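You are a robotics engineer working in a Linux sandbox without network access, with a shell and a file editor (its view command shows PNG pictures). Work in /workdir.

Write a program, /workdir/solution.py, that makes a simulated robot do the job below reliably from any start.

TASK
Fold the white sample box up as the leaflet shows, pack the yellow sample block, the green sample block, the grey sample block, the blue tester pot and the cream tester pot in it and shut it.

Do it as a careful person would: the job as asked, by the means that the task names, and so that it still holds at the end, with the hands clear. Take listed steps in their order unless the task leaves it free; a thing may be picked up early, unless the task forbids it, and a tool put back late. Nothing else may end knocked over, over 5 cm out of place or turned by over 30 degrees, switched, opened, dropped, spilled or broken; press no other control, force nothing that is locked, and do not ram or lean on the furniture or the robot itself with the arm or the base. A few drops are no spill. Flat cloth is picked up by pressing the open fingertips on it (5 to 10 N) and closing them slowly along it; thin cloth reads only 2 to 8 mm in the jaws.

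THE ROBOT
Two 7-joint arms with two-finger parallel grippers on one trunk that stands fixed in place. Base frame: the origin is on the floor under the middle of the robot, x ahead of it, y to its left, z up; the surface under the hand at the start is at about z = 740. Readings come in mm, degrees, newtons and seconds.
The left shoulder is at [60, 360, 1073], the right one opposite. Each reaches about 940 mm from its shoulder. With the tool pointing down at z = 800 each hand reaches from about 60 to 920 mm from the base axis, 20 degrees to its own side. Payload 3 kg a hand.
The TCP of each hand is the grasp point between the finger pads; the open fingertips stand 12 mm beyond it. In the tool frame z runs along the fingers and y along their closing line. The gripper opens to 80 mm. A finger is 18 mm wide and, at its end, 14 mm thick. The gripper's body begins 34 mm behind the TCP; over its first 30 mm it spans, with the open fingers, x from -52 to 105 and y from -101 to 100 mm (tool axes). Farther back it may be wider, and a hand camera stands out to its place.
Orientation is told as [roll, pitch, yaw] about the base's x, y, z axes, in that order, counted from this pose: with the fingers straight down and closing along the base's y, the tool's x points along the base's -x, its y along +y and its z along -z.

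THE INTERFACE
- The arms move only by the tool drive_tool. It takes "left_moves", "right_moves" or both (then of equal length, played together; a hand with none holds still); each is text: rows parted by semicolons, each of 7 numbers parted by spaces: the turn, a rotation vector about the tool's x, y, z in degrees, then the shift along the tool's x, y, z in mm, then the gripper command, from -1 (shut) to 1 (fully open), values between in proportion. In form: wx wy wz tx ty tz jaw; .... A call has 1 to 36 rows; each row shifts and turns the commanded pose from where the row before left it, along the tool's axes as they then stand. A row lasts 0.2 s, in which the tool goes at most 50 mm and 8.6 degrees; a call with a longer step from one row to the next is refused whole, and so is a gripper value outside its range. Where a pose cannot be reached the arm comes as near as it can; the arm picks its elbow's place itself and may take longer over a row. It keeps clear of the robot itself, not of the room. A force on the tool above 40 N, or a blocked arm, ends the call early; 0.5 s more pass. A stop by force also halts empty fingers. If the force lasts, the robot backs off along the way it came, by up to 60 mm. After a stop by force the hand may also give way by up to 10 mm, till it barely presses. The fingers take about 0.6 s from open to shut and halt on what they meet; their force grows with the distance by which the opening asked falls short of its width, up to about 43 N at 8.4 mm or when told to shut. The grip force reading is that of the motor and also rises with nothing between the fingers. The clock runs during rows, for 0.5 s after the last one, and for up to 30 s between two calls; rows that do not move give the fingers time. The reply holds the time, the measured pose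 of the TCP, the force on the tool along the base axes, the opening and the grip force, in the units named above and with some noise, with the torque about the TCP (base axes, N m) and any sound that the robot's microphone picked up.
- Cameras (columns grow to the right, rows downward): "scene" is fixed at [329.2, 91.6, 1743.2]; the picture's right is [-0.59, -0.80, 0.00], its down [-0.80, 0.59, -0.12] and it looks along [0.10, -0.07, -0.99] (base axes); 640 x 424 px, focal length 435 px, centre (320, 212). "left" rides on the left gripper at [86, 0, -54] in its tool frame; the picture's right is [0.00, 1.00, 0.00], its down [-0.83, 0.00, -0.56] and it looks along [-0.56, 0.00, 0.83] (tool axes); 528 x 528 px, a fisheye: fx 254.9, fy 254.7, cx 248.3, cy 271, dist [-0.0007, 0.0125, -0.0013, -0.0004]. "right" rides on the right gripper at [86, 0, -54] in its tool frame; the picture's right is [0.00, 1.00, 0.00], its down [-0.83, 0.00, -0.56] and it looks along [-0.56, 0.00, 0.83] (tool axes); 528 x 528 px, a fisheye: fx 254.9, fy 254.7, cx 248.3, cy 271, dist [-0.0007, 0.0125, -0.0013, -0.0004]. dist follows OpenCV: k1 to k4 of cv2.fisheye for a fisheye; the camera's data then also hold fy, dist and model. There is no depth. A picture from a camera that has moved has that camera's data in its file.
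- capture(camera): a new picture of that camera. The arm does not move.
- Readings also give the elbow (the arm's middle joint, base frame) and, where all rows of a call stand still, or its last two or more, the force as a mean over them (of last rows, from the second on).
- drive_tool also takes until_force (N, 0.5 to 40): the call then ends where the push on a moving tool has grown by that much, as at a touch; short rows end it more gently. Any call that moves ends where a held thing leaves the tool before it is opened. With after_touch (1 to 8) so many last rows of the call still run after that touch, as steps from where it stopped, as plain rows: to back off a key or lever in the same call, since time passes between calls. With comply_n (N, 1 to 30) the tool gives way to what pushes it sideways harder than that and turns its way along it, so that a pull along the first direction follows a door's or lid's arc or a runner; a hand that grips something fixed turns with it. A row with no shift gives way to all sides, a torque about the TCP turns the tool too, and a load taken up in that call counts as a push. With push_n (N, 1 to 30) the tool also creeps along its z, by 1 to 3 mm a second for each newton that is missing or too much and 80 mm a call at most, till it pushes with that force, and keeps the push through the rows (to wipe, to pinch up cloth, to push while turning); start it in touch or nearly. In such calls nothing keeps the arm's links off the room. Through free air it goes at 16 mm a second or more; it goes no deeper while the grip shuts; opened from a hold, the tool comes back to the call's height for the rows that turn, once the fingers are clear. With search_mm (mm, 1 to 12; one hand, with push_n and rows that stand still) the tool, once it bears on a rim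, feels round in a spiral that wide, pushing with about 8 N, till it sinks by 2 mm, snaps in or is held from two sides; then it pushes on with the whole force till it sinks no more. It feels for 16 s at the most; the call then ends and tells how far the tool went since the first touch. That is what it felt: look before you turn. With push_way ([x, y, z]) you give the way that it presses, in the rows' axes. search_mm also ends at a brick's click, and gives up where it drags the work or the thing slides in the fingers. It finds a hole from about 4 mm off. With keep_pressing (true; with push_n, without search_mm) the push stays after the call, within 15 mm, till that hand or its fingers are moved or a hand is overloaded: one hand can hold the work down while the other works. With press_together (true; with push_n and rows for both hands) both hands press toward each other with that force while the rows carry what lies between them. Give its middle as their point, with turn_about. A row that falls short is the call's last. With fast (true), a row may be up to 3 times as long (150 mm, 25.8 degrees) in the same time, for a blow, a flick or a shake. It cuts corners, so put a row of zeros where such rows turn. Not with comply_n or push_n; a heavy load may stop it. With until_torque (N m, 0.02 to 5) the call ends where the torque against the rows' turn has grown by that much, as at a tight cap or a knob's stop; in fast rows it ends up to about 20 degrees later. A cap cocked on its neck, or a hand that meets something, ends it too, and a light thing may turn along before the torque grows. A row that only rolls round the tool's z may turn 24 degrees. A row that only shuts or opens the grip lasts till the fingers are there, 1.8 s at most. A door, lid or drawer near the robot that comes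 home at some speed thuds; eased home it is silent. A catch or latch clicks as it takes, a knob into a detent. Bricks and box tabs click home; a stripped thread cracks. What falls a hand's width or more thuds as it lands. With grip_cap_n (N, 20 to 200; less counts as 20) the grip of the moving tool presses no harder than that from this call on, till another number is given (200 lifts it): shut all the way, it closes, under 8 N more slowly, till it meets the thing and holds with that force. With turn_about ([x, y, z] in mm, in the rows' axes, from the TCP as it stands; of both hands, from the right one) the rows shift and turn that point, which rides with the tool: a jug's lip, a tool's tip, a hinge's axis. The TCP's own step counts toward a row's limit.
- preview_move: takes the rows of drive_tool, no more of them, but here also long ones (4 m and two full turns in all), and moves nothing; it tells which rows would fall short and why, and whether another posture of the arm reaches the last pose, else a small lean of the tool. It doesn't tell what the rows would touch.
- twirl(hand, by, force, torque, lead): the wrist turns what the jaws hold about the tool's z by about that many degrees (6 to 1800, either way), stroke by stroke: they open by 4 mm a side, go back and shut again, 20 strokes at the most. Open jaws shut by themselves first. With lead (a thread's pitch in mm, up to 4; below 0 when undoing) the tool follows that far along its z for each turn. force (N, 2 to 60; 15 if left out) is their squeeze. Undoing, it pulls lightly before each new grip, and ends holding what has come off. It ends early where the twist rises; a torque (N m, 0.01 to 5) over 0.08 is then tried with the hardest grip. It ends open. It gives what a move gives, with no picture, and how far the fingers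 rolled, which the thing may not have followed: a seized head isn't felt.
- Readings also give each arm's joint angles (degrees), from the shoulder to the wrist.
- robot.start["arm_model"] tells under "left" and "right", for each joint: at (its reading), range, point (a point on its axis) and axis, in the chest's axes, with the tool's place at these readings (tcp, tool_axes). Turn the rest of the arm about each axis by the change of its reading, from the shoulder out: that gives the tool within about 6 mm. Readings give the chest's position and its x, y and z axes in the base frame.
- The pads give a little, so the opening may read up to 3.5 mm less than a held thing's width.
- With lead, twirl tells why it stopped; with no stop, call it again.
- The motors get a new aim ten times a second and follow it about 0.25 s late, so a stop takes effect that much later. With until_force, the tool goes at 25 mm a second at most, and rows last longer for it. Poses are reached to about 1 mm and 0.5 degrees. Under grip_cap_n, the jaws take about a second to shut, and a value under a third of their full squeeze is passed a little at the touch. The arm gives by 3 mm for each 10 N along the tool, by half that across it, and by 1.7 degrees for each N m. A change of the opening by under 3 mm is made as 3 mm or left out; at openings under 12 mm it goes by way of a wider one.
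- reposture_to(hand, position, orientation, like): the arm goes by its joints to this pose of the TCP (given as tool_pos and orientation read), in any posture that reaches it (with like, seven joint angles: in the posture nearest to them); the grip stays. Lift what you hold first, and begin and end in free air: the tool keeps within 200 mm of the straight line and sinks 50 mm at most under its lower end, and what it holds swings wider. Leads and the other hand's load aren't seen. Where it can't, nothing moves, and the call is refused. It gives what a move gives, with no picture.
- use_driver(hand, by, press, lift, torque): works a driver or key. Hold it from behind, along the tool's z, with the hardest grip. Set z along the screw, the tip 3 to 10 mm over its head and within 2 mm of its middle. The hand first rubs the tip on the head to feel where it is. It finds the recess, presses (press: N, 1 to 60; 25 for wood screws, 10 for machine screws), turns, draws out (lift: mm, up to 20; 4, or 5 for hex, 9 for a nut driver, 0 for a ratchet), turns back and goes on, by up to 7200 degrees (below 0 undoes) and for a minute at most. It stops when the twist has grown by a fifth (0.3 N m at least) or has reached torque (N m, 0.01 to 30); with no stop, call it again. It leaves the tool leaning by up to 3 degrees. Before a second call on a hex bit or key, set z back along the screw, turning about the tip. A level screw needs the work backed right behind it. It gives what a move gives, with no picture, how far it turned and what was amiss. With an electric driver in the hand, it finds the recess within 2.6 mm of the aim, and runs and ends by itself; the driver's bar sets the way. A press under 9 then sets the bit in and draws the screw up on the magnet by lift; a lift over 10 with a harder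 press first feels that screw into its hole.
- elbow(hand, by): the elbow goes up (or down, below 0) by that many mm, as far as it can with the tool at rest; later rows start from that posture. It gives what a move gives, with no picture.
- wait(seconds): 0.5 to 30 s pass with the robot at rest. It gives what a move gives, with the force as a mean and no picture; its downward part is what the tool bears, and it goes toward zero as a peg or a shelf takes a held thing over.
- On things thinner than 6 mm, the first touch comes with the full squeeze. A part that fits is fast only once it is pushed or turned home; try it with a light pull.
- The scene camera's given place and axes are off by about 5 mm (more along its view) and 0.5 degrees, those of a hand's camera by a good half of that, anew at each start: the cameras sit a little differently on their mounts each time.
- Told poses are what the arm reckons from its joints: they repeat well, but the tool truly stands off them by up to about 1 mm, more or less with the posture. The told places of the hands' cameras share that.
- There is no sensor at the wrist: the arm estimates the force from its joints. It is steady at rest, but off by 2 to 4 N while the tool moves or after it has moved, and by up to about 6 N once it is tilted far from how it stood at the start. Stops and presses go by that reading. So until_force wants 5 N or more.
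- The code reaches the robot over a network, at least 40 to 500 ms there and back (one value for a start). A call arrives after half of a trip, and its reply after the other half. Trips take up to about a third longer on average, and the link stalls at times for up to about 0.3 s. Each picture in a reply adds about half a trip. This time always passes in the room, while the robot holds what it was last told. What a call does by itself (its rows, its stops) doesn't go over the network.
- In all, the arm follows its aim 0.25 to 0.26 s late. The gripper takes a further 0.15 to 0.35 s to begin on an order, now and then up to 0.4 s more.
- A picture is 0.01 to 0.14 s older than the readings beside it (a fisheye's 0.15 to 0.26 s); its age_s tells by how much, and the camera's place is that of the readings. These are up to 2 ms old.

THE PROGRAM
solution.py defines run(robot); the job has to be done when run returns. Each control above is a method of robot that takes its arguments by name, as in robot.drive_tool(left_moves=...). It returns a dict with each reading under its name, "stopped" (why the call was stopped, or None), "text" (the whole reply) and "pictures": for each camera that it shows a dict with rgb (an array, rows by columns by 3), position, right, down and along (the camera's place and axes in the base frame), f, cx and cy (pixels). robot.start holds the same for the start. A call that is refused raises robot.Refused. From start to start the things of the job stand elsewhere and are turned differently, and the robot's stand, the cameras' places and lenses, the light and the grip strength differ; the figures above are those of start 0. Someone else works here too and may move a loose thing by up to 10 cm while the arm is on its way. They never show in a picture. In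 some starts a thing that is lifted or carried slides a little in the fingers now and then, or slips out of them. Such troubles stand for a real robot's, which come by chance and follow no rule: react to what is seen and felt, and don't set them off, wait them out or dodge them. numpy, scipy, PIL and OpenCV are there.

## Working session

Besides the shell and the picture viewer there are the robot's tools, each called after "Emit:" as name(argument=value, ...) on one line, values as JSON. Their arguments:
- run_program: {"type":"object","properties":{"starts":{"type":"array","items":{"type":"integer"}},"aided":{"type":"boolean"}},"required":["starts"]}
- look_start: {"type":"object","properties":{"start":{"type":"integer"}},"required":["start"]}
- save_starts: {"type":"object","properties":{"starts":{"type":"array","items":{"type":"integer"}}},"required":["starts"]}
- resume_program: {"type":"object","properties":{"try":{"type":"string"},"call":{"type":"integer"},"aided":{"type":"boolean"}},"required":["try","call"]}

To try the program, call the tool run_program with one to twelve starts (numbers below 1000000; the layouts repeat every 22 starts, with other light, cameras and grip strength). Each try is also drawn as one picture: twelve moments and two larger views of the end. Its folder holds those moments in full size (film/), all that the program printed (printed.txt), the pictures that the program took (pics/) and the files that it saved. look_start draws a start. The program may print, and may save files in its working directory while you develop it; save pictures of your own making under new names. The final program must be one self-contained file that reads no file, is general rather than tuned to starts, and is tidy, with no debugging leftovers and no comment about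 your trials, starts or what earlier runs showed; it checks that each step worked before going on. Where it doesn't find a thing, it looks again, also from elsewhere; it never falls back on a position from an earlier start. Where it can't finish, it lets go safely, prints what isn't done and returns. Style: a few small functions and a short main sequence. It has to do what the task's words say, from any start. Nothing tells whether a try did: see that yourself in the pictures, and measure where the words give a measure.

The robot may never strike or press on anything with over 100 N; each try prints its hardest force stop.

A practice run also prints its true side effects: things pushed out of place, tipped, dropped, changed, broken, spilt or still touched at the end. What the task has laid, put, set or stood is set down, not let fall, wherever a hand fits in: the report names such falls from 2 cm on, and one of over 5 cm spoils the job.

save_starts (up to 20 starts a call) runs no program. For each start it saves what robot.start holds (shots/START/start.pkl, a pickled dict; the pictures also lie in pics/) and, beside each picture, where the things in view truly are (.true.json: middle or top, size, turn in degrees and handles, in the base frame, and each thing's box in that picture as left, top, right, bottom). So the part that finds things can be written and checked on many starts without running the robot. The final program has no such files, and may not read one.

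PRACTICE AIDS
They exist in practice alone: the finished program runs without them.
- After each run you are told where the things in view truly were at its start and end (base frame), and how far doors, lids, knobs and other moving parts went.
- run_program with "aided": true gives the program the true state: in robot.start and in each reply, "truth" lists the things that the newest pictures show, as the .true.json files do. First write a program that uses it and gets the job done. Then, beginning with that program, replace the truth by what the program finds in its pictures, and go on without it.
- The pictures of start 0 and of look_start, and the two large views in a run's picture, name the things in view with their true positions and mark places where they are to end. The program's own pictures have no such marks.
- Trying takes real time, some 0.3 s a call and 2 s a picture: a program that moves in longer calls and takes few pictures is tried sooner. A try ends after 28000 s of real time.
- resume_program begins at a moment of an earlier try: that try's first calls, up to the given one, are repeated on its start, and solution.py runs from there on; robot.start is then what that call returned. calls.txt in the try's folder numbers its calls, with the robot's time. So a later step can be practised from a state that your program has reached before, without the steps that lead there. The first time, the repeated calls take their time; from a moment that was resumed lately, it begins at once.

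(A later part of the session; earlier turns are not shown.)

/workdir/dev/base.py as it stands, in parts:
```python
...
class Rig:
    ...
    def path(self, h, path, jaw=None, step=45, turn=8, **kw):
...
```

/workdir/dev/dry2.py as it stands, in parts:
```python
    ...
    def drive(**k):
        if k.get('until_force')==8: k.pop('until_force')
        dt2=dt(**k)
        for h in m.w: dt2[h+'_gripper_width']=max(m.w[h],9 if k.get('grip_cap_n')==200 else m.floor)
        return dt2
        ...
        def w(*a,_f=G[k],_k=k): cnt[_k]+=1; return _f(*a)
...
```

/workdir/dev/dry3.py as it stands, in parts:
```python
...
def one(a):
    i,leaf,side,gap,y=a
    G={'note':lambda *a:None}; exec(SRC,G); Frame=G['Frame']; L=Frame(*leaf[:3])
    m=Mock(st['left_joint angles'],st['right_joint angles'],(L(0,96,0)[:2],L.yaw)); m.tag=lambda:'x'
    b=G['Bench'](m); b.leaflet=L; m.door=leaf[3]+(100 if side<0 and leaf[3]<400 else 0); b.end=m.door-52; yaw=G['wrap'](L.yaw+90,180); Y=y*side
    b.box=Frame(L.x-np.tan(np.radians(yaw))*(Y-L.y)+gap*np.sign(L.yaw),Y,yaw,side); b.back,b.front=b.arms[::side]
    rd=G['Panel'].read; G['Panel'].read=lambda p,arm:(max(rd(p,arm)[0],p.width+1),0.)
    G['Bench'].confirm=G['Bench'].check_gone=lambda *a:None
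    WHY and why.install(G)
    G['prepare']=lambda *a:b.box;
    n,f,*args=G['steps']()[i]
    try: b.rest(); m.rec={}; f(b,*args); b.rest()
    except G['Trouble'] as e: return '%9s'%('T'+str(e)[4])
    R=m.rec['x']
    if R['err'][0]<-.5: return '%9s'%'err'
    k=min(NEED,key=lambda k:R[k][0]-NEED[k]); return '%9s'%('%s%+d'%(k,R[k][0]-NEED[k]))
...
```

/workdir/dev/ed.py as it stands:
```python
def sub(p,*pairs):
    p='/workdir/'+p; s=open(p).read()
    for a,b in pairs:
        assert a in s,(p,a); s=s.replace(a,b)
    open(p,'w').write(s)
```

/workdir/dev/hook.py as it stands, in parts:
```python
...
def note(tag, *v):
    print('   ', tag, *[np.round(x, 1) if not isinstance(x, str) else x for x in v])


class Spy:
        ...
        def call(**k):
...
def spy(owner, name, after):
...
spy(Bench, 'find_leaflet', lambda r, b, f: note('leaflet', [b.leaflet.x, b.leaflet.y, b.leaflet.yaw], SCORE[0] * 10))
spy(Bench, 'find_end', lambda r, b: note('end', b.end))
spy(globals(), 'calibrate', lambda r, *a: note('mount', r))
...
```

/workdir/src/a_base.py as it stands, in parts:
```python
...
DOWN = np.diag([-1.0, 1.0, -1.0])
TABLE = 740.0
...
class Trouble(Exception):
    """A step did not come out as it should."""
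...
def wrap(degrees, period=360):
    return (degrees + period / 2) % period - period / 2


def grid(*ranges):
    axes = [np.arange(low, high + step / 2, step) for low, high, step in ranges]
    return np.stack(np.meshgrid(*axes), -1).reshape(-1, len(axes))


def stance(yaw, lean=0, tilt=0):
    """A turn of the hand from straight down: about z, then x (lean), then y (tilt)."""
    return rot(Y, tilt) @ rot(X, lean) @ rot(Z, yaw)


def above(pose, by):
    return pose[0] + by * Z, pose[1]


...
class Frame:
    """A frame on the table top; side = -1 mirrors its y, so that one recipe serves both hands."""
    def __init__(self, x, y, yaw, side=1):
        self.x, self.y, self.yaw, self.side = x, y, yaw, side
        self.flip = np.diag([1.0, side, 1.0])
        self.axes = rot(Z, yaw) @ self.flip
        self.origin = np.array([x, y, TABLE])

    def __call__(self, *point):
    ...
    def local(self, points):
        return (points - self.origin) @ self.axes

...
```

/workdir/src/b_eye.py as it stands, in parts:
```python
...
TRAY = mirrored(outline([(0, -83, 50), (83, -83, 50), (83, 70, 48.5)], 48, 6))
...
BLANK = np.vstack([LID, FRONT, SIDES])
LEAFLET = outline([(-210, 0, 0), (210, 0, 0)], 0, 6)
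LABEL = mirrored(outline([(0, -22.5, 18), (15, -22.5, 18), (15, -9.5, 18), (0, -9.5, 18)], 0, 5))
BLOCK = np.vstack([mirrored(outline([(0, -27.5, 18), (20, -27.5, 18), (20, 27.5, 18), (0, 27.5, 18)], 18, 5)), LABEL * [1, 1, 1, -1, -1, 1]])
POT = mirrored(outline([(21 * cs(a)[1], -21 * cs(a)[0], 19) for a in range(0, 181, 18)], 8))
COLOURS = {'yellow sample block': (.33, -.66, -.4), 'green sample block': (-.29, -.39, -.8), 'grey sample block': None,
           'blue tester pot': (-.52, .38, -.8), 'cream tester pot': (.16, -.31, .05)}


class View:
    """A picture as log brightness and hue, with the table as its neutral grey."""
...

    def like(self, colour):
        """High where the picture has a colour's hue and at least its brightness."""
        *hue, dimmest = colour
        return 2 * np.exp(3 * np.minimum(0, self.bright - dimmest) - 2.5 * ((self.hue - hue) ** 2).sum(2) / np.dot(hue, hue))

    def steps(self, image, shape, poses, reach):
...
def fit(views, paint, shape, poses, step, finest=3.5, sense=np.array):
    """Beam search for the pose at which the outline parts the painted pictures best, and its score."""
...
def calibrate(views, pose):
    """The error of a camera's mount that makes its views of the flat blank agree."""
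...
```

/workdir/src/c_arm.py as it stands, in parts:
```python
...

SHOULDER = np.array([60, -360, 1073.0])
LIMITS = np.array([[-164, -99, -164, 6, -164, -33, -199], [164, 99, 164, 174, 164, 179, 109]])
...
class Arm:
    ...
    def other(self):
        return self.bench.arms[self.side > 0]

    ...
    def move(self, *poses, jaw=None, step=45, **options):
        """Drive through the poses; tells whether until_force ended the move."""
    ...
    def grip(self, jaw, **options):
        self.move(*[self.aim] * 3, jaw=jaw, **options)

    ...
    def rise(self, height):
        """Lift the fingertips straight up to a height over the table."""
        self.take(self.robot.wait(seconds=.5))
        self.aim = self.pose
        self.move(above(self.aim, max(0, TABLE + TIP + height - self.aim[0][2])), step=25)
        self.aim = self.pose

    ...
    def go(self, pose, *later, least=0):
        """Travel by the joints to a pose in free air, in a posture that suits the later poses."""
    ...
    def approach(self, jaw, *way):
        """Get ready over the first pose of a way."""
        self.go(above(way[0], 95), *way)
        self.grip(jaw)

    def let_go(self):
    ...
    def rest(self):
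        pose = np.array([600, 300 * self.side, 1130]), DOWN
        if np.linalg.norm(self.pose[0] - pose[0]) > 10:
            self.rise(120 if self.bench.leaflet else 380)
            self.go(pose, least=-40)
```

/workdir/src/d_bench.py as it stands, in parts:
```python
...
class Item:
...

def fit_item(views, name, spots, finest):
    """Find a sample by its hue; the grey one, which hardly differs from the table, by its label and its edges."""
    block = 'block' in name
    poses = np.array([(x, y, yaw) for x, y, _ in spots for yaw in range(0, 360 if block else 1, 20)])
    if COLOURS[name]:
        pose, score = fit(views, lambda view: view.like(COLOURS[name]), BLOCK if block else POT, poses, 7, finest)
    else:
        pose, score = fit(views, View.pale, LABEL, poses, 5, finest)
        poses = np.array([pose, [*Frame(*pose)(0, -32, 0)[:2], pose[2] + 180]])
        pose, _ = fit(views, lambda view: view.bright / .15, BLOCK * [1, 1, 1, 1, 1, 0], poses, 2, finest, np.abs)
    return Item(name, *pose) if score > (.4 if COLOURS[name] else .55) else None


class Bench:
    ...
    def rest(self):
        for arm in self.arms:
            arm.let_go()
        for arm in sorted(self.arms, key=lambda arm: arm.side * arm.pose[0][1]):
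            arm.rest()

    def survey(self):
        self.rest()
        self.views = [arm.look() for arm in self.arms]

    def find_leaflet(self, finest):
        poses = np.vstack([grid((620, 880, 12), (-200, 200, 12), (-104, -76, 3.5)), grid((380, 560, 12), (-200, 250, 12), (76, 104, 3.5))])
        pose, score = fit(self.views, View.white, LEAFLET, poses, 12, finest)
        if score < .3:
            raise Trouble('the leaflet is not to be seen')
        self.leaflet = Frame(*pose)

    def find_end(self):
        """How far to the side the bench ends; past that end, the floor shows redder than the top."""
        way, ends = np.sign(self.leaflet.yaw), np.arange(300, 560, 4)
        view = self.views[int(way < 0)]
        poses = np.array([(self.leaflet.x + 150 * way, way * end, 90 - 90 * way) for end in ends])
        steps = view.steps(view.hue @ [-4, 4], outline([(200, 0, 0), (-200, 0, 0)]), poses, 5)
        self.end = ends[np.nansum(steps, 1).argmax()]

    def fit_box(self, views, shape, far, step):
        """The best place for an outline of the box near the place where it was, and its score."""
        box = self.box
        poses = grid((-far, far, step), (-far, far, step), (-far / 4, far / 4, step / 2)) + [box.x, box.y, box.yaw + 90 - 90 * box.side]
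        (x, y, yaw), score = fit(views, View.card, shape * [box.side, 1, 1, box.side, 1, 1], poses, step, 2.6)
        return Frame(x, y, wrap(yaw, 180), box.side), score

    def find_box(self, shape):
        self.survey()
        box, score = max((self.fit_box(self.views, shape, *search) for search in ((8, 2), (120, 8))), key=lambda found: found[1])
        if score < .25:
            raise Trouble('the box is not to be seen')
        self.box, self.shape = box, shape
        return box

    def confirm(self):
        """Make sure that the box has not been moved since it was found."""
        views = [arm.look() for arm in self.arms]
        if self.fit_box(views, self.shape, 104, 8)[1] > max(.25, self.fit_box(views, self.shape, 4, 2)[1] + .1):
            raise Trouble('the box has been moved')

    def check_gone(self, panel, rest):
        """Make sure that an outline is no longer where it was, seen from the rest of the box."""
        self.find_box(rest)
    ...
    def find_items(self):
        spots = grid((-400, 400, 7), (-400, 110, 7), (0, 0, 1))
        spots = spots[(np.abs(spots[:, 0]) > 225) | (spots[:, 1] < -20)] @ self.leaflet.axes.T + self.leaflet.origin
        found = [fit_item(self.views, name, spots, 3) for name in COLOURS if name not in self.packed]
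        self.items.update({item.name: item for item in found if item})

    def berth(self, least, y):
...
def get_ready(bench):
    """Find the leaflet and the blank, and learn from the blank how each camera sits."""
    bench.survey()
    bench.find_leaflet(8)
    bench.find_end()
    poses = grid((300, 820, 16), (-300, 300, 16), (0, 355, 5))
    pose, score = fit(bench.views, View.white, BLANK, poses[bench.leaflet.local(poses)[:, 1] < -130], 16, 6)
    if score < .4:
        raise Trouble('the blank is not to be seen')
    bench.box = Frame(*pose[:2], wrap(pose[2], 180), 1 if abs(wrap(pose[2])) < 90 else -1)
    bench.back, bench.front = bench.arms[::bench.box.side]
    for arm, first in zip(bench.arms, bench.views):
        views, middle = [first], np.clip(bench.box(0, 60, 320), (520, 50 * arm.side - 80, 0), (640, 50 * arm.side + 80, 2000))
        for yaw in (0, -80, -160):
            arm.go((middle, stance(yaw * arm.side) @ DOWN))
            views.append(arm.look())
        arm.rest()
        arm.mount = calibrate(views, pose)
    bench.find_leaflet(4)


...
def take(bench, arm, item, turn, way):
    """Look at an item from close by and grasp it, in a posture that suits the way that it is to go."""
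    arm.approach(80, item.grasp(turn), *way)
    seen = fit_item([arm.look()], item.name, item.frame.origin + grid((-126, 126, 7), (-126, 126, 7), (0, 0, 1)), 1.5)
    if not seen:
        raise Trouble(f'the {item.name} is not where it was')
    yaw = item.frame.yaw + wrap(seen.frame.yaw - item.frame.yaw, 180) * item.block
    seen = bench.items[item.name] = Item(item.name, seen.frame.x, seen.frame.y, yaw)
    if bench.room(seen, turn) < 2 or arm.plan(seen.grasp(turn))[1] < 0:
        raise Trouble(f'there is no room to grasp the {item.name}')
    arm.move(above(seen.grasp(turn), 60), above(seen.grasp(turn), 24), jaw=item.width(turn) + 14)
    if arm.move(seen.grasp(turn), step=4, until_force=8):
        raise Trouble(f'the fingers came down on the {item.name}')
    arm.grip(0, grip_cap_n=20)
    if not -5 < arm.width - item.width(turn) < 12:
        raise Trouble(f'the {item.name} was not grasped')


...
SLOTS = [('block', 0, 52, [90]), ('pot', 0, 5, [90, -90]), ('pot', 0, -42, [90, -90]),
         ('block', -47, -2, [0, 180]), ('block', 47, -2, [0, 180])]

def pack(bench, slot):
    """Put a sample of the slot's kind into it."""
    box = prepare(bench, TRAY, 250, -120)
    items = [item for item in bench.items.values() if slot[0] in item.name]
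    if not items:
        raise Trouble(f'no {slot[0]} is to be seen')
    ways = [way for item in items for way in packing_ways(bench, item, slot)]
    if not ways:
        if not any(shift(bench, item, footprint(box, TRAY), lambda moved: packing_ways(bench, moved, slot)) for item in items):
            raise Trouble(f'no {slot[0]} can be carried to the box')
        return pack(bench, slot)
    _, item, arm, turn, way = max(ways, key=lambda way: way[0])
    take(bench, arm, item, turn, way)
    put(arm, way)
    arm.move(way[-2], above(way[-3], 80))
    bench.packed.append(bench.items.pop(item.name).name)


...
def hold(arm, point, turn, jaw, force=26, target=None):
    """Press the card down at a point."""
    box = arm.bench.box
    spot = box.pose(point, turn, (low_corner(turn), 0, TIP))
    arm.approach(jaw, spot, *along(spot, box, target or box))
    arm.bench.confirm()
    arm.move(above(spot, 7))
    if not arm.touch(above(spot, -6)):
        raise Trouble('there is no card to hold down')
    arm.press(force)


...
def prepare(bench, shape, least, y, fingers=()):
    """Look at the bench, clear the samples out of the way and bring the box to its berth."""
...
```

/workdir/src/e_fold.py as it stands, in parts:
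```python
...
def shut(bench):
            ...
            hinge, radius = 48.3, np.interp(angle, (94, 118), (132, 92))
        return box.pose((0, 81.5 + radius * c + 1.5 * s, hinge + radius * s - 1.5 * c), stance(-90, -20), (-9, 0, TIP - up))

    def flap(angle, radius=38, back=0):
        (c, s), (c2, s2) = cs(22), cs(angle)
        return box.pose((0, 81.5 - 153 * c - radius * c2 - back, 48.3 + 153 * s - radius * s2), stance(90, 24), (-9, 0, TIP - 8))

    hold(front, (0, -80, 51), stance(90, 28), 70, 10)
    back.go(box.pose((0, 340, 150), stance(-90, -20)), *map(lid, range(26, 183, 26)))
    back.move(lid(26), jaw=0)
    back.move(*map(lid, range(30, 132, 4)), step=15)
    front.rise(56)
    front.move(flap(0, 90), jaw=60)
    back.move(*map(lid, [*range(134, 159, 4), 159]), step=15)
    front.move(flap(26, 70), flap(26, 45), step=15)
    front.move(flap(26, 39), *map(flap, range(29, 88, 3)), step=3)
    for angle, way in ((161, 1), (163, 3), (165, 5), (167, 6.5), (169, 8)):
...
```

View /workdir/v/s.png

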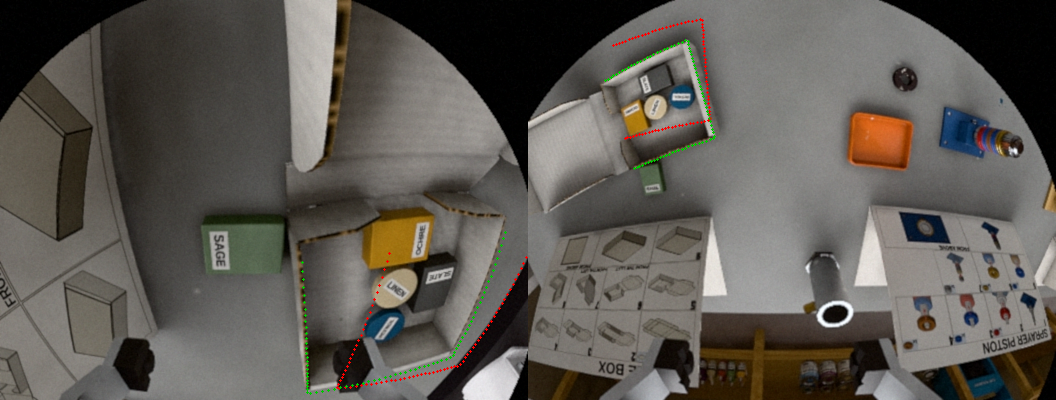

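```bash
cd /workdir; python3 - <<'E'
import sys; sys.path.insert(0,'dev')
from ed import sub
sub('src/b_eye.py',
("""COLOURS = {'yellow sample block': (.33, -.66, -.4), 'green sample block': (-.29, -.39, -.8), 'grey sample block': None,
           'blue tester pot': (-.52, .38, -.8), 'cream tester pot': (.16, -.31, .05)}
""","""COLOURS = {'yellow sample block': [(.33, -.66, -.4)], 'green sample block': [(-.29, -.39, -.8), (-.15, -.17, -.2)],
           'grey sample block': [], 'blue tester pot': [(-.52, .38, -.8)], 'cream tester pot': [(.16, -.31, .05)]}
"""),
("""    def like(self, colour):
        \"\"\"High where the picture has a colour's hue and at least its brightness.\"\"\"
        *hue, dimmest = colour
        return 2 * np.exp(3 * np.minimum(0, self.bright - dimmest) - 2.5 * ((self.hue - hue) ** 2).sum(2) / np.dot(hue, hue))
""","""    def like(self, colours):
        \"\"\"High where the picture has one of the colours' hues and at least its brightness.\"\"\"
        return 2 * np.exp(np.max([3 * np.minimum(0, self.bright - dimmest) - 2.5 * ((self.hue - hue) ** 2).sum(2) / np.dot(hue, hue)
                                  for *hue, dimmest in colours], axis=0))
"""))
sub('src/c_arm.py',
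("""        self.go(above(way[0], 95), *way)
        self.grip(jaw)
""","""        self.go(above(way[0], TABLE + CLEAR - way[0][0][2]), *way)
        self.move(above(way[0], 95), jaw=jaw)
"""),
("self.rise(120 if self.bench.leaflet else 380)","self.rise(CLEAR if self.bench.leaflet else 380)"),
("SHOULDER = np.array","CLEAR = 210\nSHOULDER = np.array"))
sub('src/d_bench.py',
("""def fit_item(views, name, spots, finest):
    \"\"\"Find a sample by its hue; the grey one, which hardly differs from the table, by its label and its edges.\"\"\"
    block = 'block' in name
    poses = np.array([(x, y, yaw) for x, y, _ in spots for yaw in range(0, 360 if block else 1, 20)])
    if COLOURS[name]:
        pose, score = fit(views, lambda view: view.like(COLOURS[name]), BLOCK if block else POT, poses, 7, finest)
    else:
        pose, score = fit(views, View.pale, LABEL, poses, 5, finest)
        poses = np.array([pose, [*Frame(*pose)(0, -32, 0)[:2], pose[2] + 180]])
        pose, _ = fit(views, lambda view: view.bright / .15, BLOCK * [1, 1, 1, 1, 1, 0], poses, 2, finest, np.abs)
    return Item(name, *pose) if score > (.4 if COLOURS[name] else .55) else None
""","""def fit_item(views, name, spots, finest):
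    \"\"\"Find a sample by its hue; the grey one, which hardly differs from the table, by its label and its edges.\"\"\"
    block, colours = 'block' in name, COLOURS[name]
    poses = np.array([(x, y, yaw) for x, y, _ in spots for yaw in range(0, 360 if block else 1, 20)])
    sign = (lambda view: view.like(colours), BLOCK if block else POT) if colours else (View.pale, LABEL)
    pose, score, view = max(((*fit([view], *sign, poses, 6, finest), view) for view in views), key=lambda found: found[1])
    if not colours:
        poses = np.array([pose, [*Frame(*pose)(0, -32, 0)[:2], pose[2] + 180]])
        pose, _ = fit([view], lambda view: view.bright / .15, BLOCK * [1, 1, 1, 1, 1, 0], poses, 2, finest, np.abs)
    return Item(name, *pose) if score > .55 else None
"""),
("""    def survey(self):
        self.rest()
        self.views = [arm.look() for arm in self.arms]

    def find_leaflet(self, finest):
        poses = np.vstack([grid((620, 880, 12), (-200, 200, 12), (-104, -76, 3.5)), grid((380, 560, 12), (-200, 250, 12), (76, 104, 3.5))])
        pose, score = fit(self.views, View.white, LEAFLET, poses, 12, finest)
        if score < .3:
            raise Trouble('the leaflet is not to be seen')
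        self.leaflet = Frame(*pose)
""","""    def survey(self):
        self.rest()
        self.views = [arm.look() for arm in self.arms]

    def tour(self, arm):
        \"\"\"Views from over the middle of the work, with the hand turned three ways.\"\"\"
        middle, views = self.box(0, 60, 320) if self.box else (600, 0, TABLE + 380), []
        middle = np.clip(middle, (520, 50 * arm.side - 80, 0), (640, 50 * arm.side + 80, 2000))
        for yaw in (0, -80, -160):
            arm.go((middle, stance(yaw * arm.side) @ DOWN))
            views.append(arm.look())
        arm.rest()
        return views

    def search(self, name, look):
        \"\"\"What look finds in the survey's views, or else in views from other places.\"\"\"
        found = look(self.views)
        for arm in self.arms:
            found = found or look(self.tour(arm))
        if not found:
            raise Trouble(f'the {name} is not to be seen')
        return found

    def find_leaflet(self, finest):
        def look(views):
            pose, score = fit(views, View.white, LEAFLET, poses, 12, finest)
            return score > .3 and Frame(*pose)

        poses = np.vstack([grid((620, 880, 12), (-200, 200, 12), (-104, -76, 3.5)), grid((380, 560, 12), (-200, 250, 12), (76, 104, 3.5))])
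        self.leaflet = self.search('leaflet', look)

    def find_blank(self):
        def look(views):
            pose, score = fit(views, View.white, BLANK, poses[self.leaflet.local(poses)[:, 1] < -130], 16, 6)
            return score > .35 and Frame(*pose[:2], wrap(pose[2], 180), 1 if abs(wrap(pose[2])) < 90 else -1)

        poses = grid((300, 820, 16), (-300, 300, 16), (0, 355, 5))
        self.box = self.search('blank', look)
"""),
("+ [box.x, box.y, box.yaw + 90 - 90 * box.side]","+ box.numbers"),
("""    def find_box(self, shape):
        self.survey()
        box, score = max((self.fit_box(self.views, shape, *search) for search in ((8, 2), (120, 8))), key=lambda found: found[1])
        if score < .25:
            raise Trouble('the box is not to be seen')
        self.box, self.shape = box, shape
        return box

    def confirm(self):
        \"\"\"Make sure that the box has not been moved since it was found.\"\"\"
        views = [arm.look() for arm in self.arms]
        if self.fit_box(views, self.shape, 104, 8)[1] > max(.25, self.fit_box(views, self.shape, 4, 2)[1] + .1):
            raise Trouble('the box has been moved')
""","""    def find_box(self, shape):
        def look(views):
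            box, score = max((self.fit_box(views, shape, *extent) for extent in ((8, 2), (120, 8))), key=lambda found: found[1])
            return score > .25 and box

        self.survey()
        self.box, self.shape = self.search('box', look), shape
        return self.box

    def confirm(self, arm):
        \"\"\"Make sure that the box has not been moved since it was found; gives the views, that of the arm first.\"\"\"
        views = [arm.look(), arm.other.look()]
        if self.fit_box(views, self.shape, 104, 8)[1] > max(.25, self.fit_box(views, self.shape, 4, 2)[1] + .1):
            raise Trouble('the box has been moved')
        return views
"""),
("""        found = [fit_item(self.views, name, spots, 3) for name in COLOURS if name not in self.packed]
        self.items.update({item.name: item for item in found if item})
""","""        for name in [name for name in COLOURS if name not in self.packed]:
            self.items[name] = self.search(name, lambda views: fit_item(views, name, spots, 3) or self.items.get(name))
            if self.upright and np.abs(self.box.local(self.items[name].frame.origin)).max() < 75:
                self.packed.append(self.items.pop(name).name)
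"""),
("""    poses = grid((300, 820, 16), (-300, 300, 16), (0, 355, 5))
    pose, score = fit(bench.views, View.white, BLANK, poses[bench.leaflet.local(poses)[:, 1] < -130], 16, 6)
    if score < .4:
        raise Trouble('the blank is not to be seen')
    bench.box = Frame(*pose[:2], wrap(pose[2], 180), 1 if abs(wrap(pose[2])) < 90 else -1)
    bench.back, bench.front = bench.arms[::bench.box.side]
    for arm, first in zip(bench.arms, bench.views):
        views, middle = [first], np.clip(bench.box(0, 60, 320), (520, 50 * arm.side - 80, 0), (640, 50 * arm.side + 80, 2000))
        for yaw in (0, -80, -160):
            arm.go((middle, stance(yaw * arm.side) @ DOWN))
            views.append(arm.look())
        arm.rest()
        arm.mount = calibrate(views, pose)
""","""    bench.find_blank()
    bench.back, bench.front = bench.arms[::bench.box.side]
    for arm, first in zip(bench.arms, bench.views):
        arm.mount = calibrate([first, *bench.tour(arm)], bench.box.numbers)
"""),
("""    seen = fit_item([arm.look()], item.name, item.frame.origin + grid((-126, 126, 7), (-126, 126, 7), (0, 0, 1)), 1.5)
    if not seen:
""","""    (near, far), spots = bench.confirm(arm), item.frame.origin + grid((-126, 126, 7), (-126, 126, 7), (0, 0, 1))
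    seen = fit_item([near], item.name, spots, 1.5) or fit_item([far], item.name, spots, 3)
    if not seen:
        del bench.items[item.name]
"""),
("    arm.bench.confirm()\n","    arm.bench.confirm(arm)\n"),
("""def pack(bench, slot):
    \"\"\"Put a sample of the slot's kind into it.\"\"\"
    box = prepare(bench, TRAY, 250, -120)
    items = [item for item in bench.items.values() if slot[0] in item.name]
    if not items:
        raise Trouble(f'no {slot[0]} is to be seen')
""","""def pack(bench, slot):
    \"\"\"Put a sample of the slot's kind into it.\"\"\"
    box = prepare(bench, TRAY, 250, -120)
    if len(bench.packed) > SLOTS.index(slot):
        return
    items = [item for item in bench.items.values() if slot[0] in item.name]
"""))
sub('src/a_base.py',("        self.origin = np.array([x, y, TABLE])\n","        self.origin, self.numbers = np.array([x, y, TABLE]), np.array([x, y, yaw + 90 - 90 * side])\n"))
sub('src/e_fold.py',("back.go(box.pose((0, 340, 150)","back.go(box.pose((0, 340, 190)"))
sub('dev/hook.py',("spy(Bench, 'find_end'","spy(Bench, 'tour', lambda r, b, a: note('tour', a.name))\nspy(Bench, 'find_end'"))
E
./mk 64:2 17 18; cat dev/dry2.py
```

```text
resume 064_start2 call 696
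import os,sys,json,pickle,traceback; sys.path[:0]=['.','dev']
import glob,truth,numpy as np
from mock import Mock
LEAF=json.load(open('dev/leaf.json'))
def build():
    import os; G={'note':lambda *a:None,'peek':lambda *a:None,'YY':int(os.environ.get('YY',-160))}; exec(compile(''.join(open(f).read() for f in sorted(glob.glob('src/[a-e]_*.py'))),'sol','exec'),G); return G
def dry(s,verbose=False):
    G=build(); T=truth.load(s); st=pickle.load(open(f'shots/{s}/start.pkl','rb')); Frame=G['Frame']; L=Frame(*LEAF[str(s%22)])
    m=Mock(st['left_joint angles'],st['right_joint angles'],(L(0,96,0)[:2],L.yaw)); B=G['Bench']; A=G['Arm']; cnt={'shift':0,'slide':0,'carry_tray':0}
    name=['']
    m.tag=lambda:name[0]+'/'+[f.name for f in traceback.extract_stack() if f.filename=='sol' and f.name not in('move','go','grip','touch','rise','press','approach','<lambda>')][-1]
    m.door={12:392,13:442,5:492,1:542,20:542}.get(s%22,392); B.find_end=lambda b:setattr(b,'end',m.door-52); import why; why.install(G)
    A.look=lambda a:None; B.find_leaflet=lambda b,f:setattr(b,'leaflet',L)
    def fb(b,shape): b.rest(); return b.box
    B.confirm=B.check_gone=lambda *a:None
    B.find_box=fb; G['fit']=lambda *a:(np.array([*T['white sample box']['centre'][:2],T['white sample box']['yaw']]),1); G['calibrate']=lambda *a:0
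    b=B(m); b.clicks=1; b.items={n:G['Item'](n,*T[n]['centre'][:2],T[n]['yaw']) for n in G['COLOURS']}; B.find_items=lambda b:None
    G['fit_item']=lambda v,n,*a:b.items[n]
    rd=G['Panel'].read; G['Panel'].read=lambda p,arm:(max(rd(p,arm)[0],p.width+1),0.)
    tk=G['take']; W=[3]
    def take(bench,arm,item,turn,way):
        if os.environ.get('V'): print(' ',name[0],item.name[:5],arm.name,turn,np.round([item.frame.x,item.frame.y,item.frame.yaw]),'->',way[-1][0].round())
        m.floor=item.width(turn); tk(bench,arm,item,turn,way)
    G['take']=take; pt=G['put']
    def put(*a): pt(*a); m.floor=3
    G['put']=put
    dt=m.drive_tool
    def drive(**k):
        if k.get('until_force')==8: k.pop('until_force')
        dt2=dt(**k)
        for h in m.w: dt2[h+'_gripper_width']=max(m.w[h],9 if k.get('grip_cap_n')==200 else m.floor)
        return dt2
    m.floor=3; m.drive_tool=drive
    for k in cnt:
        def w(*a,_f=G[k],_k=k): cnt[_k]+=1; return _f(*a)
        G[k]=w
    try:
        for i,(n,f,*a) in enumerate(G['steps']()): name[0]='%d %s'%(i,f.__name__); f(b,*a)
        b.rest(); r='ok'
    except G['Trouble'] as e: r='TROUBLE %s %s'%(name[0],e); print({n[:5]:np.round([i.frame.x,i.frame.y,i.frame.yaw]).tolist() for n,i in b.items.items()},b.box.origin)
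    print(s,'side',b.box.side,'leaf',LEAF[str(s%22)],r,cnt); m.report(); sys.stdout.flush()
for s in map(int,sys.argv[1:]): dry(s)
```

Emit:
resume_program(try="064_start2", call=696, aided=true)

```text
start 2: the program ran to its end; ended at 1600 s after 94 calls; force stops 1, the hardest at 40 N; side effects: none; picture: runs/069_start2/film.png
truly, at the start (base frame, mm): white sample box middle [434.0, 49.0, 741.0], turned 159.0 degrees; yellow sample block middle [598.0, 226.0, 749.0], turned -42.0 degrees; white sample box inside top [434.0, 47.0, 743.0], turned 159.0 degrees; green sample block middle [634.0, 76.0, 749.0], turned 110.0 degrees; grey sample block middle [620.0, -25.0, 749.0], turned -24.0 degrees; blue tester pot middle [584.0, -123.0, 749.0], turned -66.0 degrees; cream tester pot middle [573.0, -242.0, 749.0], turned 89.0 degrees; sprayer pump barrel middle [804.0, 393.0, 815.0], turned -60.0 degrees; white sample box inner wall middle [491.0, 197.0, 741.0], turned to 0.0 degrees (shut 90.0, open 0.0); orange scrap tray middle [540.0, 480.0, 752.0], turned -90.0 degrees; white sample box wall top middle [481.0, 172.0, 741.0], turned to -0.0 degrees (shut 90.0, open 0.0); white sample box left front ear middle [571.0, 112.0, 741.0], turned to -0.0 degrees (shut 90.0, open 0.0); white sample box front wall middle [472.0, 147.0, 741.0], turned to -0.0 degrees (shut 90.0, open 0.0); leaflet middle [797.0, -22.0, 873.0], turned -87.0 degrees; white sample box left lid wing middle [449.0, -180.0, 741.0], turned to 0.0 degrees (shut 90.0, open 0.0); white sample box right front ear middle [374.0, 186.0, 741.0], turned to -0.0 degrees (shut 90.0, open 0.0)
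truly, at the end (base frame, mm): white sample box middle [432.0, 123.0, 741.0], turned -177.0 degrees; white sample box inside top [433.0, 121.0, 743.0], turned -177.0 degrees; white sample box wall top middle [428.0, 202.0, 789.0], turned to 90.0 degrees (shut 90.0, open 0.0); sprayer pump barrel middle [804.0, 393.0, 815.0], turned -60.0 degrees; utility room door lever middle [866.0, -591.0, 1021.0], turned to -0.0 degrees (shut 0.0, open 40.0); white sample box left side middle [514.0, 127.0, 765.0], turned to 89.6 degrees (shut 90.0, open 0.0); white sample box left lid wing middle [509.0, 122.0, 767.0], turned to 92.2 degrees (shut 90.0, open 0.0); white sample box front wall middle [428.0, 205.0, 765.0], turned to 89.4 degrees (shut 90.0, open 0.0); white sample box inner wall middle [429.0, 198.0, 765.0], turned to 89.2 degrees (shut 90.0, open 0.0); white sample box lid flap middle [429.0, 193.0, 763.0], turned to 84.8 degrees (shut 90.0, open 0.0); white sample box lid middle [433.0, 116.0, 785.0], turned to 94.9 degrees (shut 90.0, open 0.0); orange scrap tray middle [540.0, 480.0, 752.0], turned -90.0 degrees
truly, parts that move: white sample box inner wall turns from 90 (shut) to 0 (open) degrees: 0 at the start, -0.9 to 107.2 on the way, 89.2 at the end; white sample box wall top turns from 90 (shut) to 0 (open) degrees: -0 at the start, -0.3 to 97.4 on the way, 90 at the end; white sample box left front ear turns from 90 (shut) to 0 (open) degrees: -0 at the start, -14 to 145.9 on the way, 89.6 at the end; white sample box front wall turns from 90 (shut) to 0 (open) degrees: -0 at the start, -0.2 to 91.2 on the way, 89.4 at the end; white sample box left lid wing turns from 90 (shut) to 0 (open) degrees: 0 at the start, 0 to 154.9 on the way, 92.2 at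 the end; white sample box right front ear turns from 90 (shut) to 0 (open) degrees: -0 at the start, -14.7 to 145.8 on the way, 89.6 at the end; white sample box left side turns from 90 (shut) to 0 (open) degrees: 0 at the start, 0 to 141.2 on the way, 89.6 at the end; utility room door lever turns from 0 (shut) to 40 (open) degrees: -0 at the start, -0 to -0 on the way, -0 at the end
18 END 790 fw=89 iw=89 lfe=90 llw=93 ls=89 lf=85 wt=90 bw=39 lbe=86 l=95 rbe=85 rfe=90 rs=90
```

```bash
cd /workdir; cat runs/069_start2/log.txt | cut -c1-150; grep -v 'look' runs/069_start2/replies.txt | cut -c1-200 | grep -A22 'hold:' | head -24
```

```text
== 17 pack a block t=0 cpu=1
    call 703 box [432.9 119.2   2.8] 8:0.82 120:0.82 (0.9 0.2 -0.2) fw=89 iw=89 lfe=90 llw=93 ls=89 lf=51 wt=90
    took green sample block left 39.3 green(-0.8 -0.6 -0.6)
    call 725 box [432.9 119.5   2.7] 104:0.19 4:0.19 8:0.82 120:0.82 (0.9 0.5 -0.3) bw=39 lbe=86
    took green sample block left 54.5 green(-1.2 0.2 0.0)
== 18 shut the lid t=1494 cpu=9
    call 746 box [433.2 119.    2.8] 104:0.22 4:0.18 8:0.82 120:0.82 (1.2 0.0 -0.2)
 l=95 lf=85 rbe=85 rfe=90 rs=90
END 790 fw=89 iw=89 lfe=90 llw=93 ls=89 lf=85 wt=90 bw=39 lbe=86 l=95 rbe=85 rfe=90 rs=90
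753 hold:687 F(-0.6 -72.1 62.0) w70.4 f[-2 1 0] 
754 hold:688 F(0.3 -71.5 54.0) w70.4 f[-2 0 1] stopped in row 6 (left hand): the force on the tool changed by as much as was asked; the commanded pose now lies on the row's line, as far along as the t
755 hold:690 F(0.1 -71.0 53.8) w70.4 f[-4 -2 10] 
756 go:364 F(0.1 -71.0 53.8) w70.4 f[-5 -2 10] B(-0.3 339.6 190.2) w61.4 f[0 1 -1] 
757 shut:944 F(0.1 -71.2 53.8) w70.4 f[-4 0 10] B(-0.3 260.2 63.1) w21.2 f[0 2 -2] 
758 shut:945 F(0.1 -71.1 53.8) w70.4 f[-4 -1 11] B(0.8 32.3 117.4) w0.0 f[0 3 -1] 
759 rise:321 F(0.2 -71.1 53.8) w70.4 f[-4 -1 10] B(0.7 32.5 117.5) w0.0 f[0 3 -1] 
760 rise:323 F(0.1 -71.3 54.0) w70.4 f[-2 -1 2] B(0.7 32.3 117.6) w0.0 f[0 2 0] 
761 shut:947 F(-0.6 -154.9 96.0) w60.0 f[-2 2 -2] B(0.8 32.4 117.5) w0.0 f[0 3 -1] 
762 shut:948 F(-0.4 -154.5 95.7) w60.0 f[-2 2 -2] B(0.3 4.6 81.1) w0.0 f[-2 0 1] 
763 shut:949 F(0.3 -105.1 75.8) w60.0 f[-2 -2 -2] B(0.1 4.7 81.1) w0.0 f[-1 0 1] 
764 shut:950 F(0.4 -67.6 56.4) w60.0 f[-1 -4 -2] B(0.5 5.2 81.9) w0.0 f[-2 2 2] 
765 shut:952 F(-0.1 -67.5 55.8) w60.0 f[-2 -3 -4] B(0.5 3.5 80.1) w0.0 f[-1 2 6] 
766 shut:953 F(0.3 -68.2 56.3) w60.0 f[-2 -2 -3] B(0.5 3.6 79.8) w0.0 f[-2 2 4] 
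767 shut:952 F(0.2 -68.4 56.3) w60.0 f[-2 -2 -4] B(0.6 2.7 77.4) w0.0 f[-2 2 6] 
768 shut:953 F(0.6 -70.1 57.5) w60.0 f[-2 -1 -1] B(0.6 3.1 74.8) w0.0 f[0 0 2] 
769 shut:952 F(0.5 -70.6 57.2) w60.0 f[-2 -2 -2] B(0.5 2.2 71.6) w0.0 f[-3 2 2] 
770 shut:953 F(-0.0 -72.6 56.9) w60.0 f[-2 -1 -2] B(0.5 1.9 71.7) w0.0 f[-2 2 2] 
771 shut:952 F(-0.2 -72.8 56.8) w60.0 f[-2 -1 -2] B(0.7 1.1 69.8) w0.0 f[0 3 2] 
772 shut:953 F(-0.2 -73.6 56.8) w60.0 f[-1 -1 -2] B(0.7 1.0 69.6) w0.0 f[0 3 2] 
773 shut:952 F(-0.2 -74.2 56.2) w60.0 f[-1 -2 -4] B(0.5 0.8 67.3) w0.0 f[0 3 5] 
774 shut:953 F(0.2 -75.8 56.9) w60.0 f[-3 -2 -3] B(0.5 0.6 67.0) w0.0 f[-1 2 4] 
775 shut:954 F(0.2 -87.1 57.0) w60.0 f[-1 2 0] B(-0.3 -0.1 65.2) w0.0 f[0 1 0] 
776 shut:955 F(-0.9 -194.8 95.8) w60.0 f[-2 1 -1] B(-0.3 0.0 65.3) w0.0 f[-1 1 0] 
```

```bash
cd /workdir; python3 - <<'E'
import sys; sys.path.insert(0,'dev')
from ed import sub
sub('src/d_bench.py',("""        if self.fit_box(views, self.shape, 104, 8)[1] > max(.25, self.fit_box(views, self.shape, 4, 2)[1] + .1):
""","""        here, anywhere = (max(self.fit_box([view], self.shape, *extent)[1] for view in views) for extent in ((4, 2), (104, 8)))
        if anywhere > max(.3, here + .1):
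"""))
sub('dev/dry2.py',("B.confirm=B.check_gone=lambda *a:None","B.check_gone=lambda *a:None; B.confirm=lambda *a:(0,0)"))
sub('dev/dry3.py',("G['Bench'].confirm=G['Bench'].check_gone=lambda *a:None","G['Bench'].confirm=G['Bench'].check_gone=lambda *a:None; G['Bench'].find_box=lambda *a:b.box; b.clicks=1\n    dt=m.drive_tool\n    def drive(**k):\n        r=dt(**k)\n        for h in m.w: r[h+'_gripper_width']=max(m.w[h],9 if k.get('grip_cap_n')==200 else 3)\n        return r\n    m.drive_tool=drive"))
E
cat dev/mock.py | cut -c1-220; cat dev/why.py | cut -c1-200; time ./dall 18 15 2 6
```

```text
"""Kinematic stand-in for the robot: follows rows by pseudo-inverse, records clearances."""
import sys, inspect, numpy as np
sys.path[:0]=['/workdir/dev']
from scipy.spatial.transform import Rotation as Rot
from ik import frames, postures, spheres, LIM, mir
DOWN=np.diag([-1.,1,-1])
BOXES=[((-24,-102,-100),(24,102,-34),'body'),((-52,-16,-86),(-22,16,-44),'block'),((22,-22,-80),(105,22,-34),'cam'),((-30,-90,-175),(30,0,-120),'grip')]
def boxpts(lo,hi,s=22):
    ax=[np.linspace(a,b,max(2,int((b-a)/s)+2)) for a,b in zip(lo,hi)]
    P=np.stack(np.meshgrid(*ax),-1).reshape(-1,3); return P[((P==lo)|(P==hi)).sum(1)>=2]
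PTS=[boxpts(np.array(a),np.array(b)) for a,b,_ in BOXES]; PN=sum([[n]*len(p) for p,(_,_,n) in zip(PTS,BOXES)],[]); PTS=np.vstack(PTS)
def rx(a,k):
    c,s=np.cos(np.radians(a)),np.sin(np.radians(a))
    return np.array([[c,0,s],[0,1,0],[-s,0,c]]) if k==1 else np.array([[c,-s,0],[s,c,0],[0,0,1]])
OFF=[(0,0,0),(0,0,0),(0,0,0),(82.5,0,316),(-82.5,0,384),(0,0,0),(-88,0,0)]
def fkj(q):
    R=np.eye(3); p=np.array([60,-360,1073.]); A=[];O=[]
    for i,k in enumerate((2,1,2,1,2,1,2)):
        p=p+R@OFF[i]; A.append(R[:,k]); O.append(p); R=R@rx(q[i],k)
    p=p+R[:,2]*207; A=np.array(A)
    return p,R,np.vstack([np.cross(A,p-np.array(O)).T/1000,A.T])
def follow(q,p,R):
    q=q.copy()
    for _ in range(30):
        p0,R0,J=fkj(q); e=np.r_[(p-p0)/1000,Rot.from_matrix(R@R0.T).as_rotvec()]
        if np.abs(e[:3]).max()<2e-4 and np.abs(e[3:]).max()<1e-3: return q,0
        for _ in range(3):
            d=np.degrees(J.T@np.linalg.solve(J@J.T+1e-5*np.eye(6),e)); d*=min(1,4/np.abs(d).max())
            bad=((q+d<LIM[:,0])|(q+d>LIM[:,1]))
            if not bad.any(): break
            J[:,bad]=0
        q=np.clip(q+d,LIM[:,0],LIM[:,1])
    return q,np.linalg.norm(e[:3])*1000+np.degrees(np.linalg.norm(e[3:]))
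def shape(h,q):
    p,R,_=fkj(q); M=mir(h); C,r,n=spheres(h,q)
    return dict(p=M@p,R=M@R,C=C[0],r=r,n=n,P=(p+PTS@R.T)@M)
def boxd(s,P):
    L=(P-s['p'])@s['R']; D=[]
    for lo,hi,_ in BOXES:
        d=np.maximum(lo-L,L-hi); D.append(np.linalg.norm(np.maximum(d,0),axis=1)+np.minimum(d.max(1),0))
    return np.array(D)
def clear(a,b):
    out=[]; D=np.linalg.norm(a['C'][:,None]-b['C'][None],axis=2)-a['r'][:,None]-b['r']
    i,j=np.unravel_index(D.argmin(),D.shape); arm=(D.min(),a['n'][i]+'/'+b['n'][j])
    for s,t in ((a,b),(b,a)):
        for D,nm in ((boxd(s,t['C'])-t['r'],t['n']),(boxd(s,t['P']),PN)):
            i,j=np.unravel_index(D.argmin(),D.shape); out.append((D.min(),BOXES[i][2]+'/'+nm[j]))
    return arm,min(out)
def leafd(s,leaf):
    (cx,cy),yaw=leaf; R=rx(yaw,2); P=np.vstack([s['C'],s['P'],s['p']]); r=np.r_[s['r'],np.zeros(len(PTS)),12]
    L=(P-[cx,cy,740])@R   # front foot at local y=-96, leaning back to y=+34 at z=265
    u=np.array([0,130,265])/295.2; n=np.array([0,-265,130])/295.2; L=L-[0,-96,0]
    d=np.stack([np.abs(L[:,0])-210,np.abs(L@u-147.6)-147.6,np.abs(L@n+4)-4],1)
    D=np.linalg.norm(np.maximum(d,0),axis=1)+np.minimum(d.max(1),0)-r; i=D.argmin()
    return D[i],(s['n']+PN+['tcp'])[i]
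class Mock:
    door=392
    class Refused(Exception): pass
    def __init__(s,ql,qr,leaf=None,depth=1):
        s.q={'left':np.array(ql,float),'right':np.array(qr,float)}; s.w={'left':80,'right':80}; s.leaf=leaf; s.rec={}; s.depth=depth
        s.sh={h:shape(h,s.q[h]) for h in s.q}; s.cmd={h:s.pose(h) for h in s.q}; s.start=s.reply()
    def pose(s,h):
        p,R,_=fkj(s.q[h]); M=mir(h); return M@p,M@R@M
    def reply(s,stopped=None):
        r={'stopped':stopped,'text':'','time_s':0,'truth':[],'pictures':{}}
        for h in s.q:
            p,R=s.pose(h); r.update({h+'_tool_pos':p.tolist(),h+'_orientation':Rot.from_matrix(R@DOWN).as_euler('xyz',degrees=True).tolist(),h+'_wrist_force':[0,0,0],h+'_ft_torque':[0,0,0],h+'_gripper_width':s.w[h],h+'_j
        return r
    def tag(s):
        f=sys._getframe(); st=[]
        while f:
            if f.f_code.co_filename=='sol': st.append(f)
            f=f.f_back
        st=st[::-1]; d=min(s.depth,len(st)-1)
        return '%s:%d %s'%(st[d-1].f_code.co_name,st[d-1].f_lineno,st[d].f_code.co_name)
    def check(s,h,tag,err=0):
        s.sh[h]=shape(h,s.q[h]); q=s.q[h]; arm,hand=clear(s.sh['left'],s.sh['right']); R=s.rec.setdefault(tag,{})
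        E=frames(q)[1][0][0]
        v={'arm':arm,'hand':hand,'lim':(np.minimum(q-LIM[:,0],LIM[:,1]-q).min(),h[0]+str(np.minimum(q-LIM[:,0],LIM[:,1]-q).argmin()+1)),'q4':(q[3],h[0]),'q6':(abs(q[5]) if abs(q[4])<45 else 45,h[0]),'err':(-err,h[0])}
        sh=s.sh[h]; P=np.vstack([sh['C'],sh['P']]); r=np.r_[sh['r'],np.zeros(len(PTS))]; sg=np.sign(s.leaf[1]); vv=((P-[*s.leaf[0],0])@rx(s.leaf[1],2))[:,1]
        v['door']=((np.hypot(np.maximum(0,s.door-sg*P[:,1]),np.maximum(0,np.abs(P[:,0]+90*sg-s.leaf[0][0])-22))-r).min(),h[0]); v['side']=((np.maximum(450+sg*P[:,1],P[:,2]-740-np.clip(361+vv,130,265))-r).min(),h[0])
        if s.leaf: d,n=leafd(s.sh[h],s.leaf); v['leaf']=(d,h[0]+n)
        for k,x in v.items():
            if k not in R or x[0]<R[k][0]: R[k]=x
    def drive_tool(s,left_moves=None,right_moves=None,until_force=None,**kw):
        tag=s.tag()
        for h,txt in (('left',left_moves),('right',right_moves)):
            if not txt: continue
            rows=[list(map(float,r.split())) for r in txt.split(';')]; assert len(rows)<=36
            for i,v in enumerate(rows):
                assert np.linalg.norm(v[:3])<=8.6 and np.linalg.norm(v[3:6])<=50,v
                p,R=s.cmd[h]; s.w[h]=max(3,(v[6]+1)*40)
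                if not any(v[:6]): continue
                p,R=s.cmd[h]=p+R@v[3:6],R@Rot.from_rotvec(v[:3],degrees=True).as_matrix(); M=mir(h)
                s.q[h],err=follow(s.q[h],M@p,M@R@M); s.check(h,tag,err)
                if until_force and i>=len(rows)*.55: s.cmd[h]=s.pose(h); return s.reply('touch')
        return s.reply()
    def reposture_to(s,hand,position,orientation,like):
        R=Rot.from_euler('xyz',orientation,degrees=True).as_matrix()@DOWN; Q=postures(hand,np.array(position),R,1); tag=s.tag()
        if not len(Q): s.check(hand,tag,999); s.cmd[hand]=np.array(position),R; return s.reply()
        Q2=Q.copy(); Q2[:,:3]=(Q[:,:3]*[1,-1,1]+[360,180,360])%360-180; Q=np.vstack([Q,Q2]); Q=np.vstack([Q,like]) if np.abs(fkj(np.array(like))[0]-mir(hand)@position).max()<1 else Q
        q0,q1=s.q[hand],Q[np.linalg.norm(Q-like,axis=1).argmin()]
        if q1[3]>162: print('REFUSED q4',tag)
        for t in np.linspace(0,1,10)[1:]:
            s.q[hand]=q0+(q1-q0)*t; s.check(hand,tag)
        s.cmd[hand]=s.pose(hand); return s.reply()
    def wait(s,seconds): return s.reply()
    def capture(s,camera): return s.reply()
    def report(s,all=False):
        LIMS={'arm':20,'hand':8,'lim':5,'q4':35,'q6':8,'err':-.5,'leaf':10,'door':10,'side':5}
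        for tag,R in s.rec.items():
            t=' '.join('%s %d %s'%(k,*v)+';' for k,v in R.items() if all or v[0]<LIMS[k])
            if t: print('  ',tag,'|',t)
def load(path='/workdir/solution.py'):
    G={'print':lambda *a,**k:None,'open':lambda *a:open('/dev/null','w')}; exec(compile(open(path).read(),'sol','exec'),G); return G
    
_load=load
def load(path='/workdir/solution.py'):
    G=_load(path); rd=G['Panel'].read
    G['Panel'].read=lambda s,arm:(max(rd(s,arm)[0],s.width+1),0.)
    return G
import numpy as np
from scipy.spatial.distance import cdist
def install(G):
    A=G['Arm']; go=A.go
    def go2(self,pose,*later,**k):
        try: go(self,pose,*later,**k)
        except G['Trouble']:
            poses=(pose,*later); opts=[G['postures'](self.mirror@p,self.mirror@R@self.mirror) for p,R in poses]
            print('  no room',self.name,np.round(pose[0]),[len(o) for o in opts])
            if all(map(len,opts)):
                q=st=opts[0]; parts=[]
                def comp(q):
                    other=self.bench.arms[self.side>0]; c,r=G['balls'](q); c,o=c@self.mirror,G['balls'](other.joints[None])[0][0]@other.mirror
                    ap=cdist(c.reshape(-1,3),o).reshape(len(q),len(r),-1)-r; L=G['LIMITS']
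                    return np.array([(self.bench.off_fixtures(c)-r).min(1),(ap.min(2)-10-r).min(1),3*np.minimum(q-L[0],L[1]-q).min(1),3*(q[:,3]-30),3*(125-abs(q[:,4])),10+1.5*abs(q[:,5])])
                for l in opts: q=l[cdist(q,l).argmin(1)]; parts.append(comp(q))
                P=np.min(parts,0); T=np.min([comp(st+s*(self.joints-st)) for s in (.2,.4,.6,.8)],0)+10
                print('   hand',[round(self.bench.off_fixtures(p+G['HAND']@R.T).min()) for p,R in poses],'now',self.joints.round())
                for i in np.argsort(-np.minimum(P,T+5).min(0))[:12:4]: print('   q',st[i].round(),'elbow',(G['balls'](st[i:i+1])[0][0,2]@self.mirror).round(),'fix/arm/lim/q4/q5/q6',P[:,i].round(),'tra
            raise
    A.go=go2
15 side -1 leaf [814, 19, -93] ok {'shift': 5, 'slide': 3, 'carry_tray': 2}
   7 fold_front/fold_front | hand 3 body/l7;
   17 pack/take | leaf 3 rbody;
2 side -1 leaf [701, -27, -87.0] ok {'shift': 5, 'slide': 3, 'carry_tray': 2}
   7 fold_front/fold_front | hand 3 body/l7;
   17 pack/take | leaf 3 rcam;
   17 pack/put | leaf 7 rbody;
6 side -1 leaf [849, 88, -82] ok {'shift': 6, 'slide': 3, 'carry_tray': 2}
   7 fold_front/fold_front | hand 3 body/l7;
   11 fold_wing/scoop | arm 12 l6/plate;
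   15 pack/rest | lim 0 l7;
real	6m1.680s
user	10m37.003s
sys	0m0.765s
```

```bash
cd /workdir; grep -n 'here, anywhere' src/d_bench.py; cat /tmp/dry18.txt | tail -5; ls runs | tail -3
(V=1 OMP_NUM_THREADS=1 timeout 500 python3 -u dev/dry2.py 18 2>&1 | cut -c1-130 | tail -20)
```

```text
136:        here, anywhere = (max(self.fit_box([view], self.shape, *extent)[1] for view in views) for extent in ((4, 2), (104, 8)))
067_start0
068_start16
069_start2
  1 fold_side green left 0 [618.  45. 162.] -> [673.  54. 760.]
  11 fold_wing grey  right 0 [636. -85. -49.] -> [687. -76. 760.]
  13 pack yello left 0 [ 581.  208. -148.] -> [462.  68. 763.]
  14 pack blue  right 15 [ 648. -169.  -79.] -> [668. 103. 760.]
  14 pack blue  left 30 [668. 103. -99.] -> [457. 115. 763.]
  15 pack cream right 0 [ 660. -244.  -25.] -> [633. -41. 760.]
  15 pack cream left 0 [633. -41. 186.] -> [452. 162. 763.]
  16 pack green left 0 [673.  54.   6.] -> [410. 117. 763.]
  17 pack grey  left 0 [687. -76.   6.] -> [503. 127. 763.]
18 side -1 leaf [745, -150, -84] ok {'shift': 4, 'slide': 3, 'carry_tray': 2}
   1 fold_side/put | lim 0 l7; err -425 l; leaf 7 lbody;
   7 fold_front/fold_front | hand 3 body/l7;
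   14 pack/rest | hand -3 body/plate; leaf -3 rbody;
   14 pack/put | leaf 3 rbody;
   15 pack/rest | lim 0 r7; err -239 r;
   15 pack/put | lim 0 r7; err -233 r; leaf 9 lcam;
```

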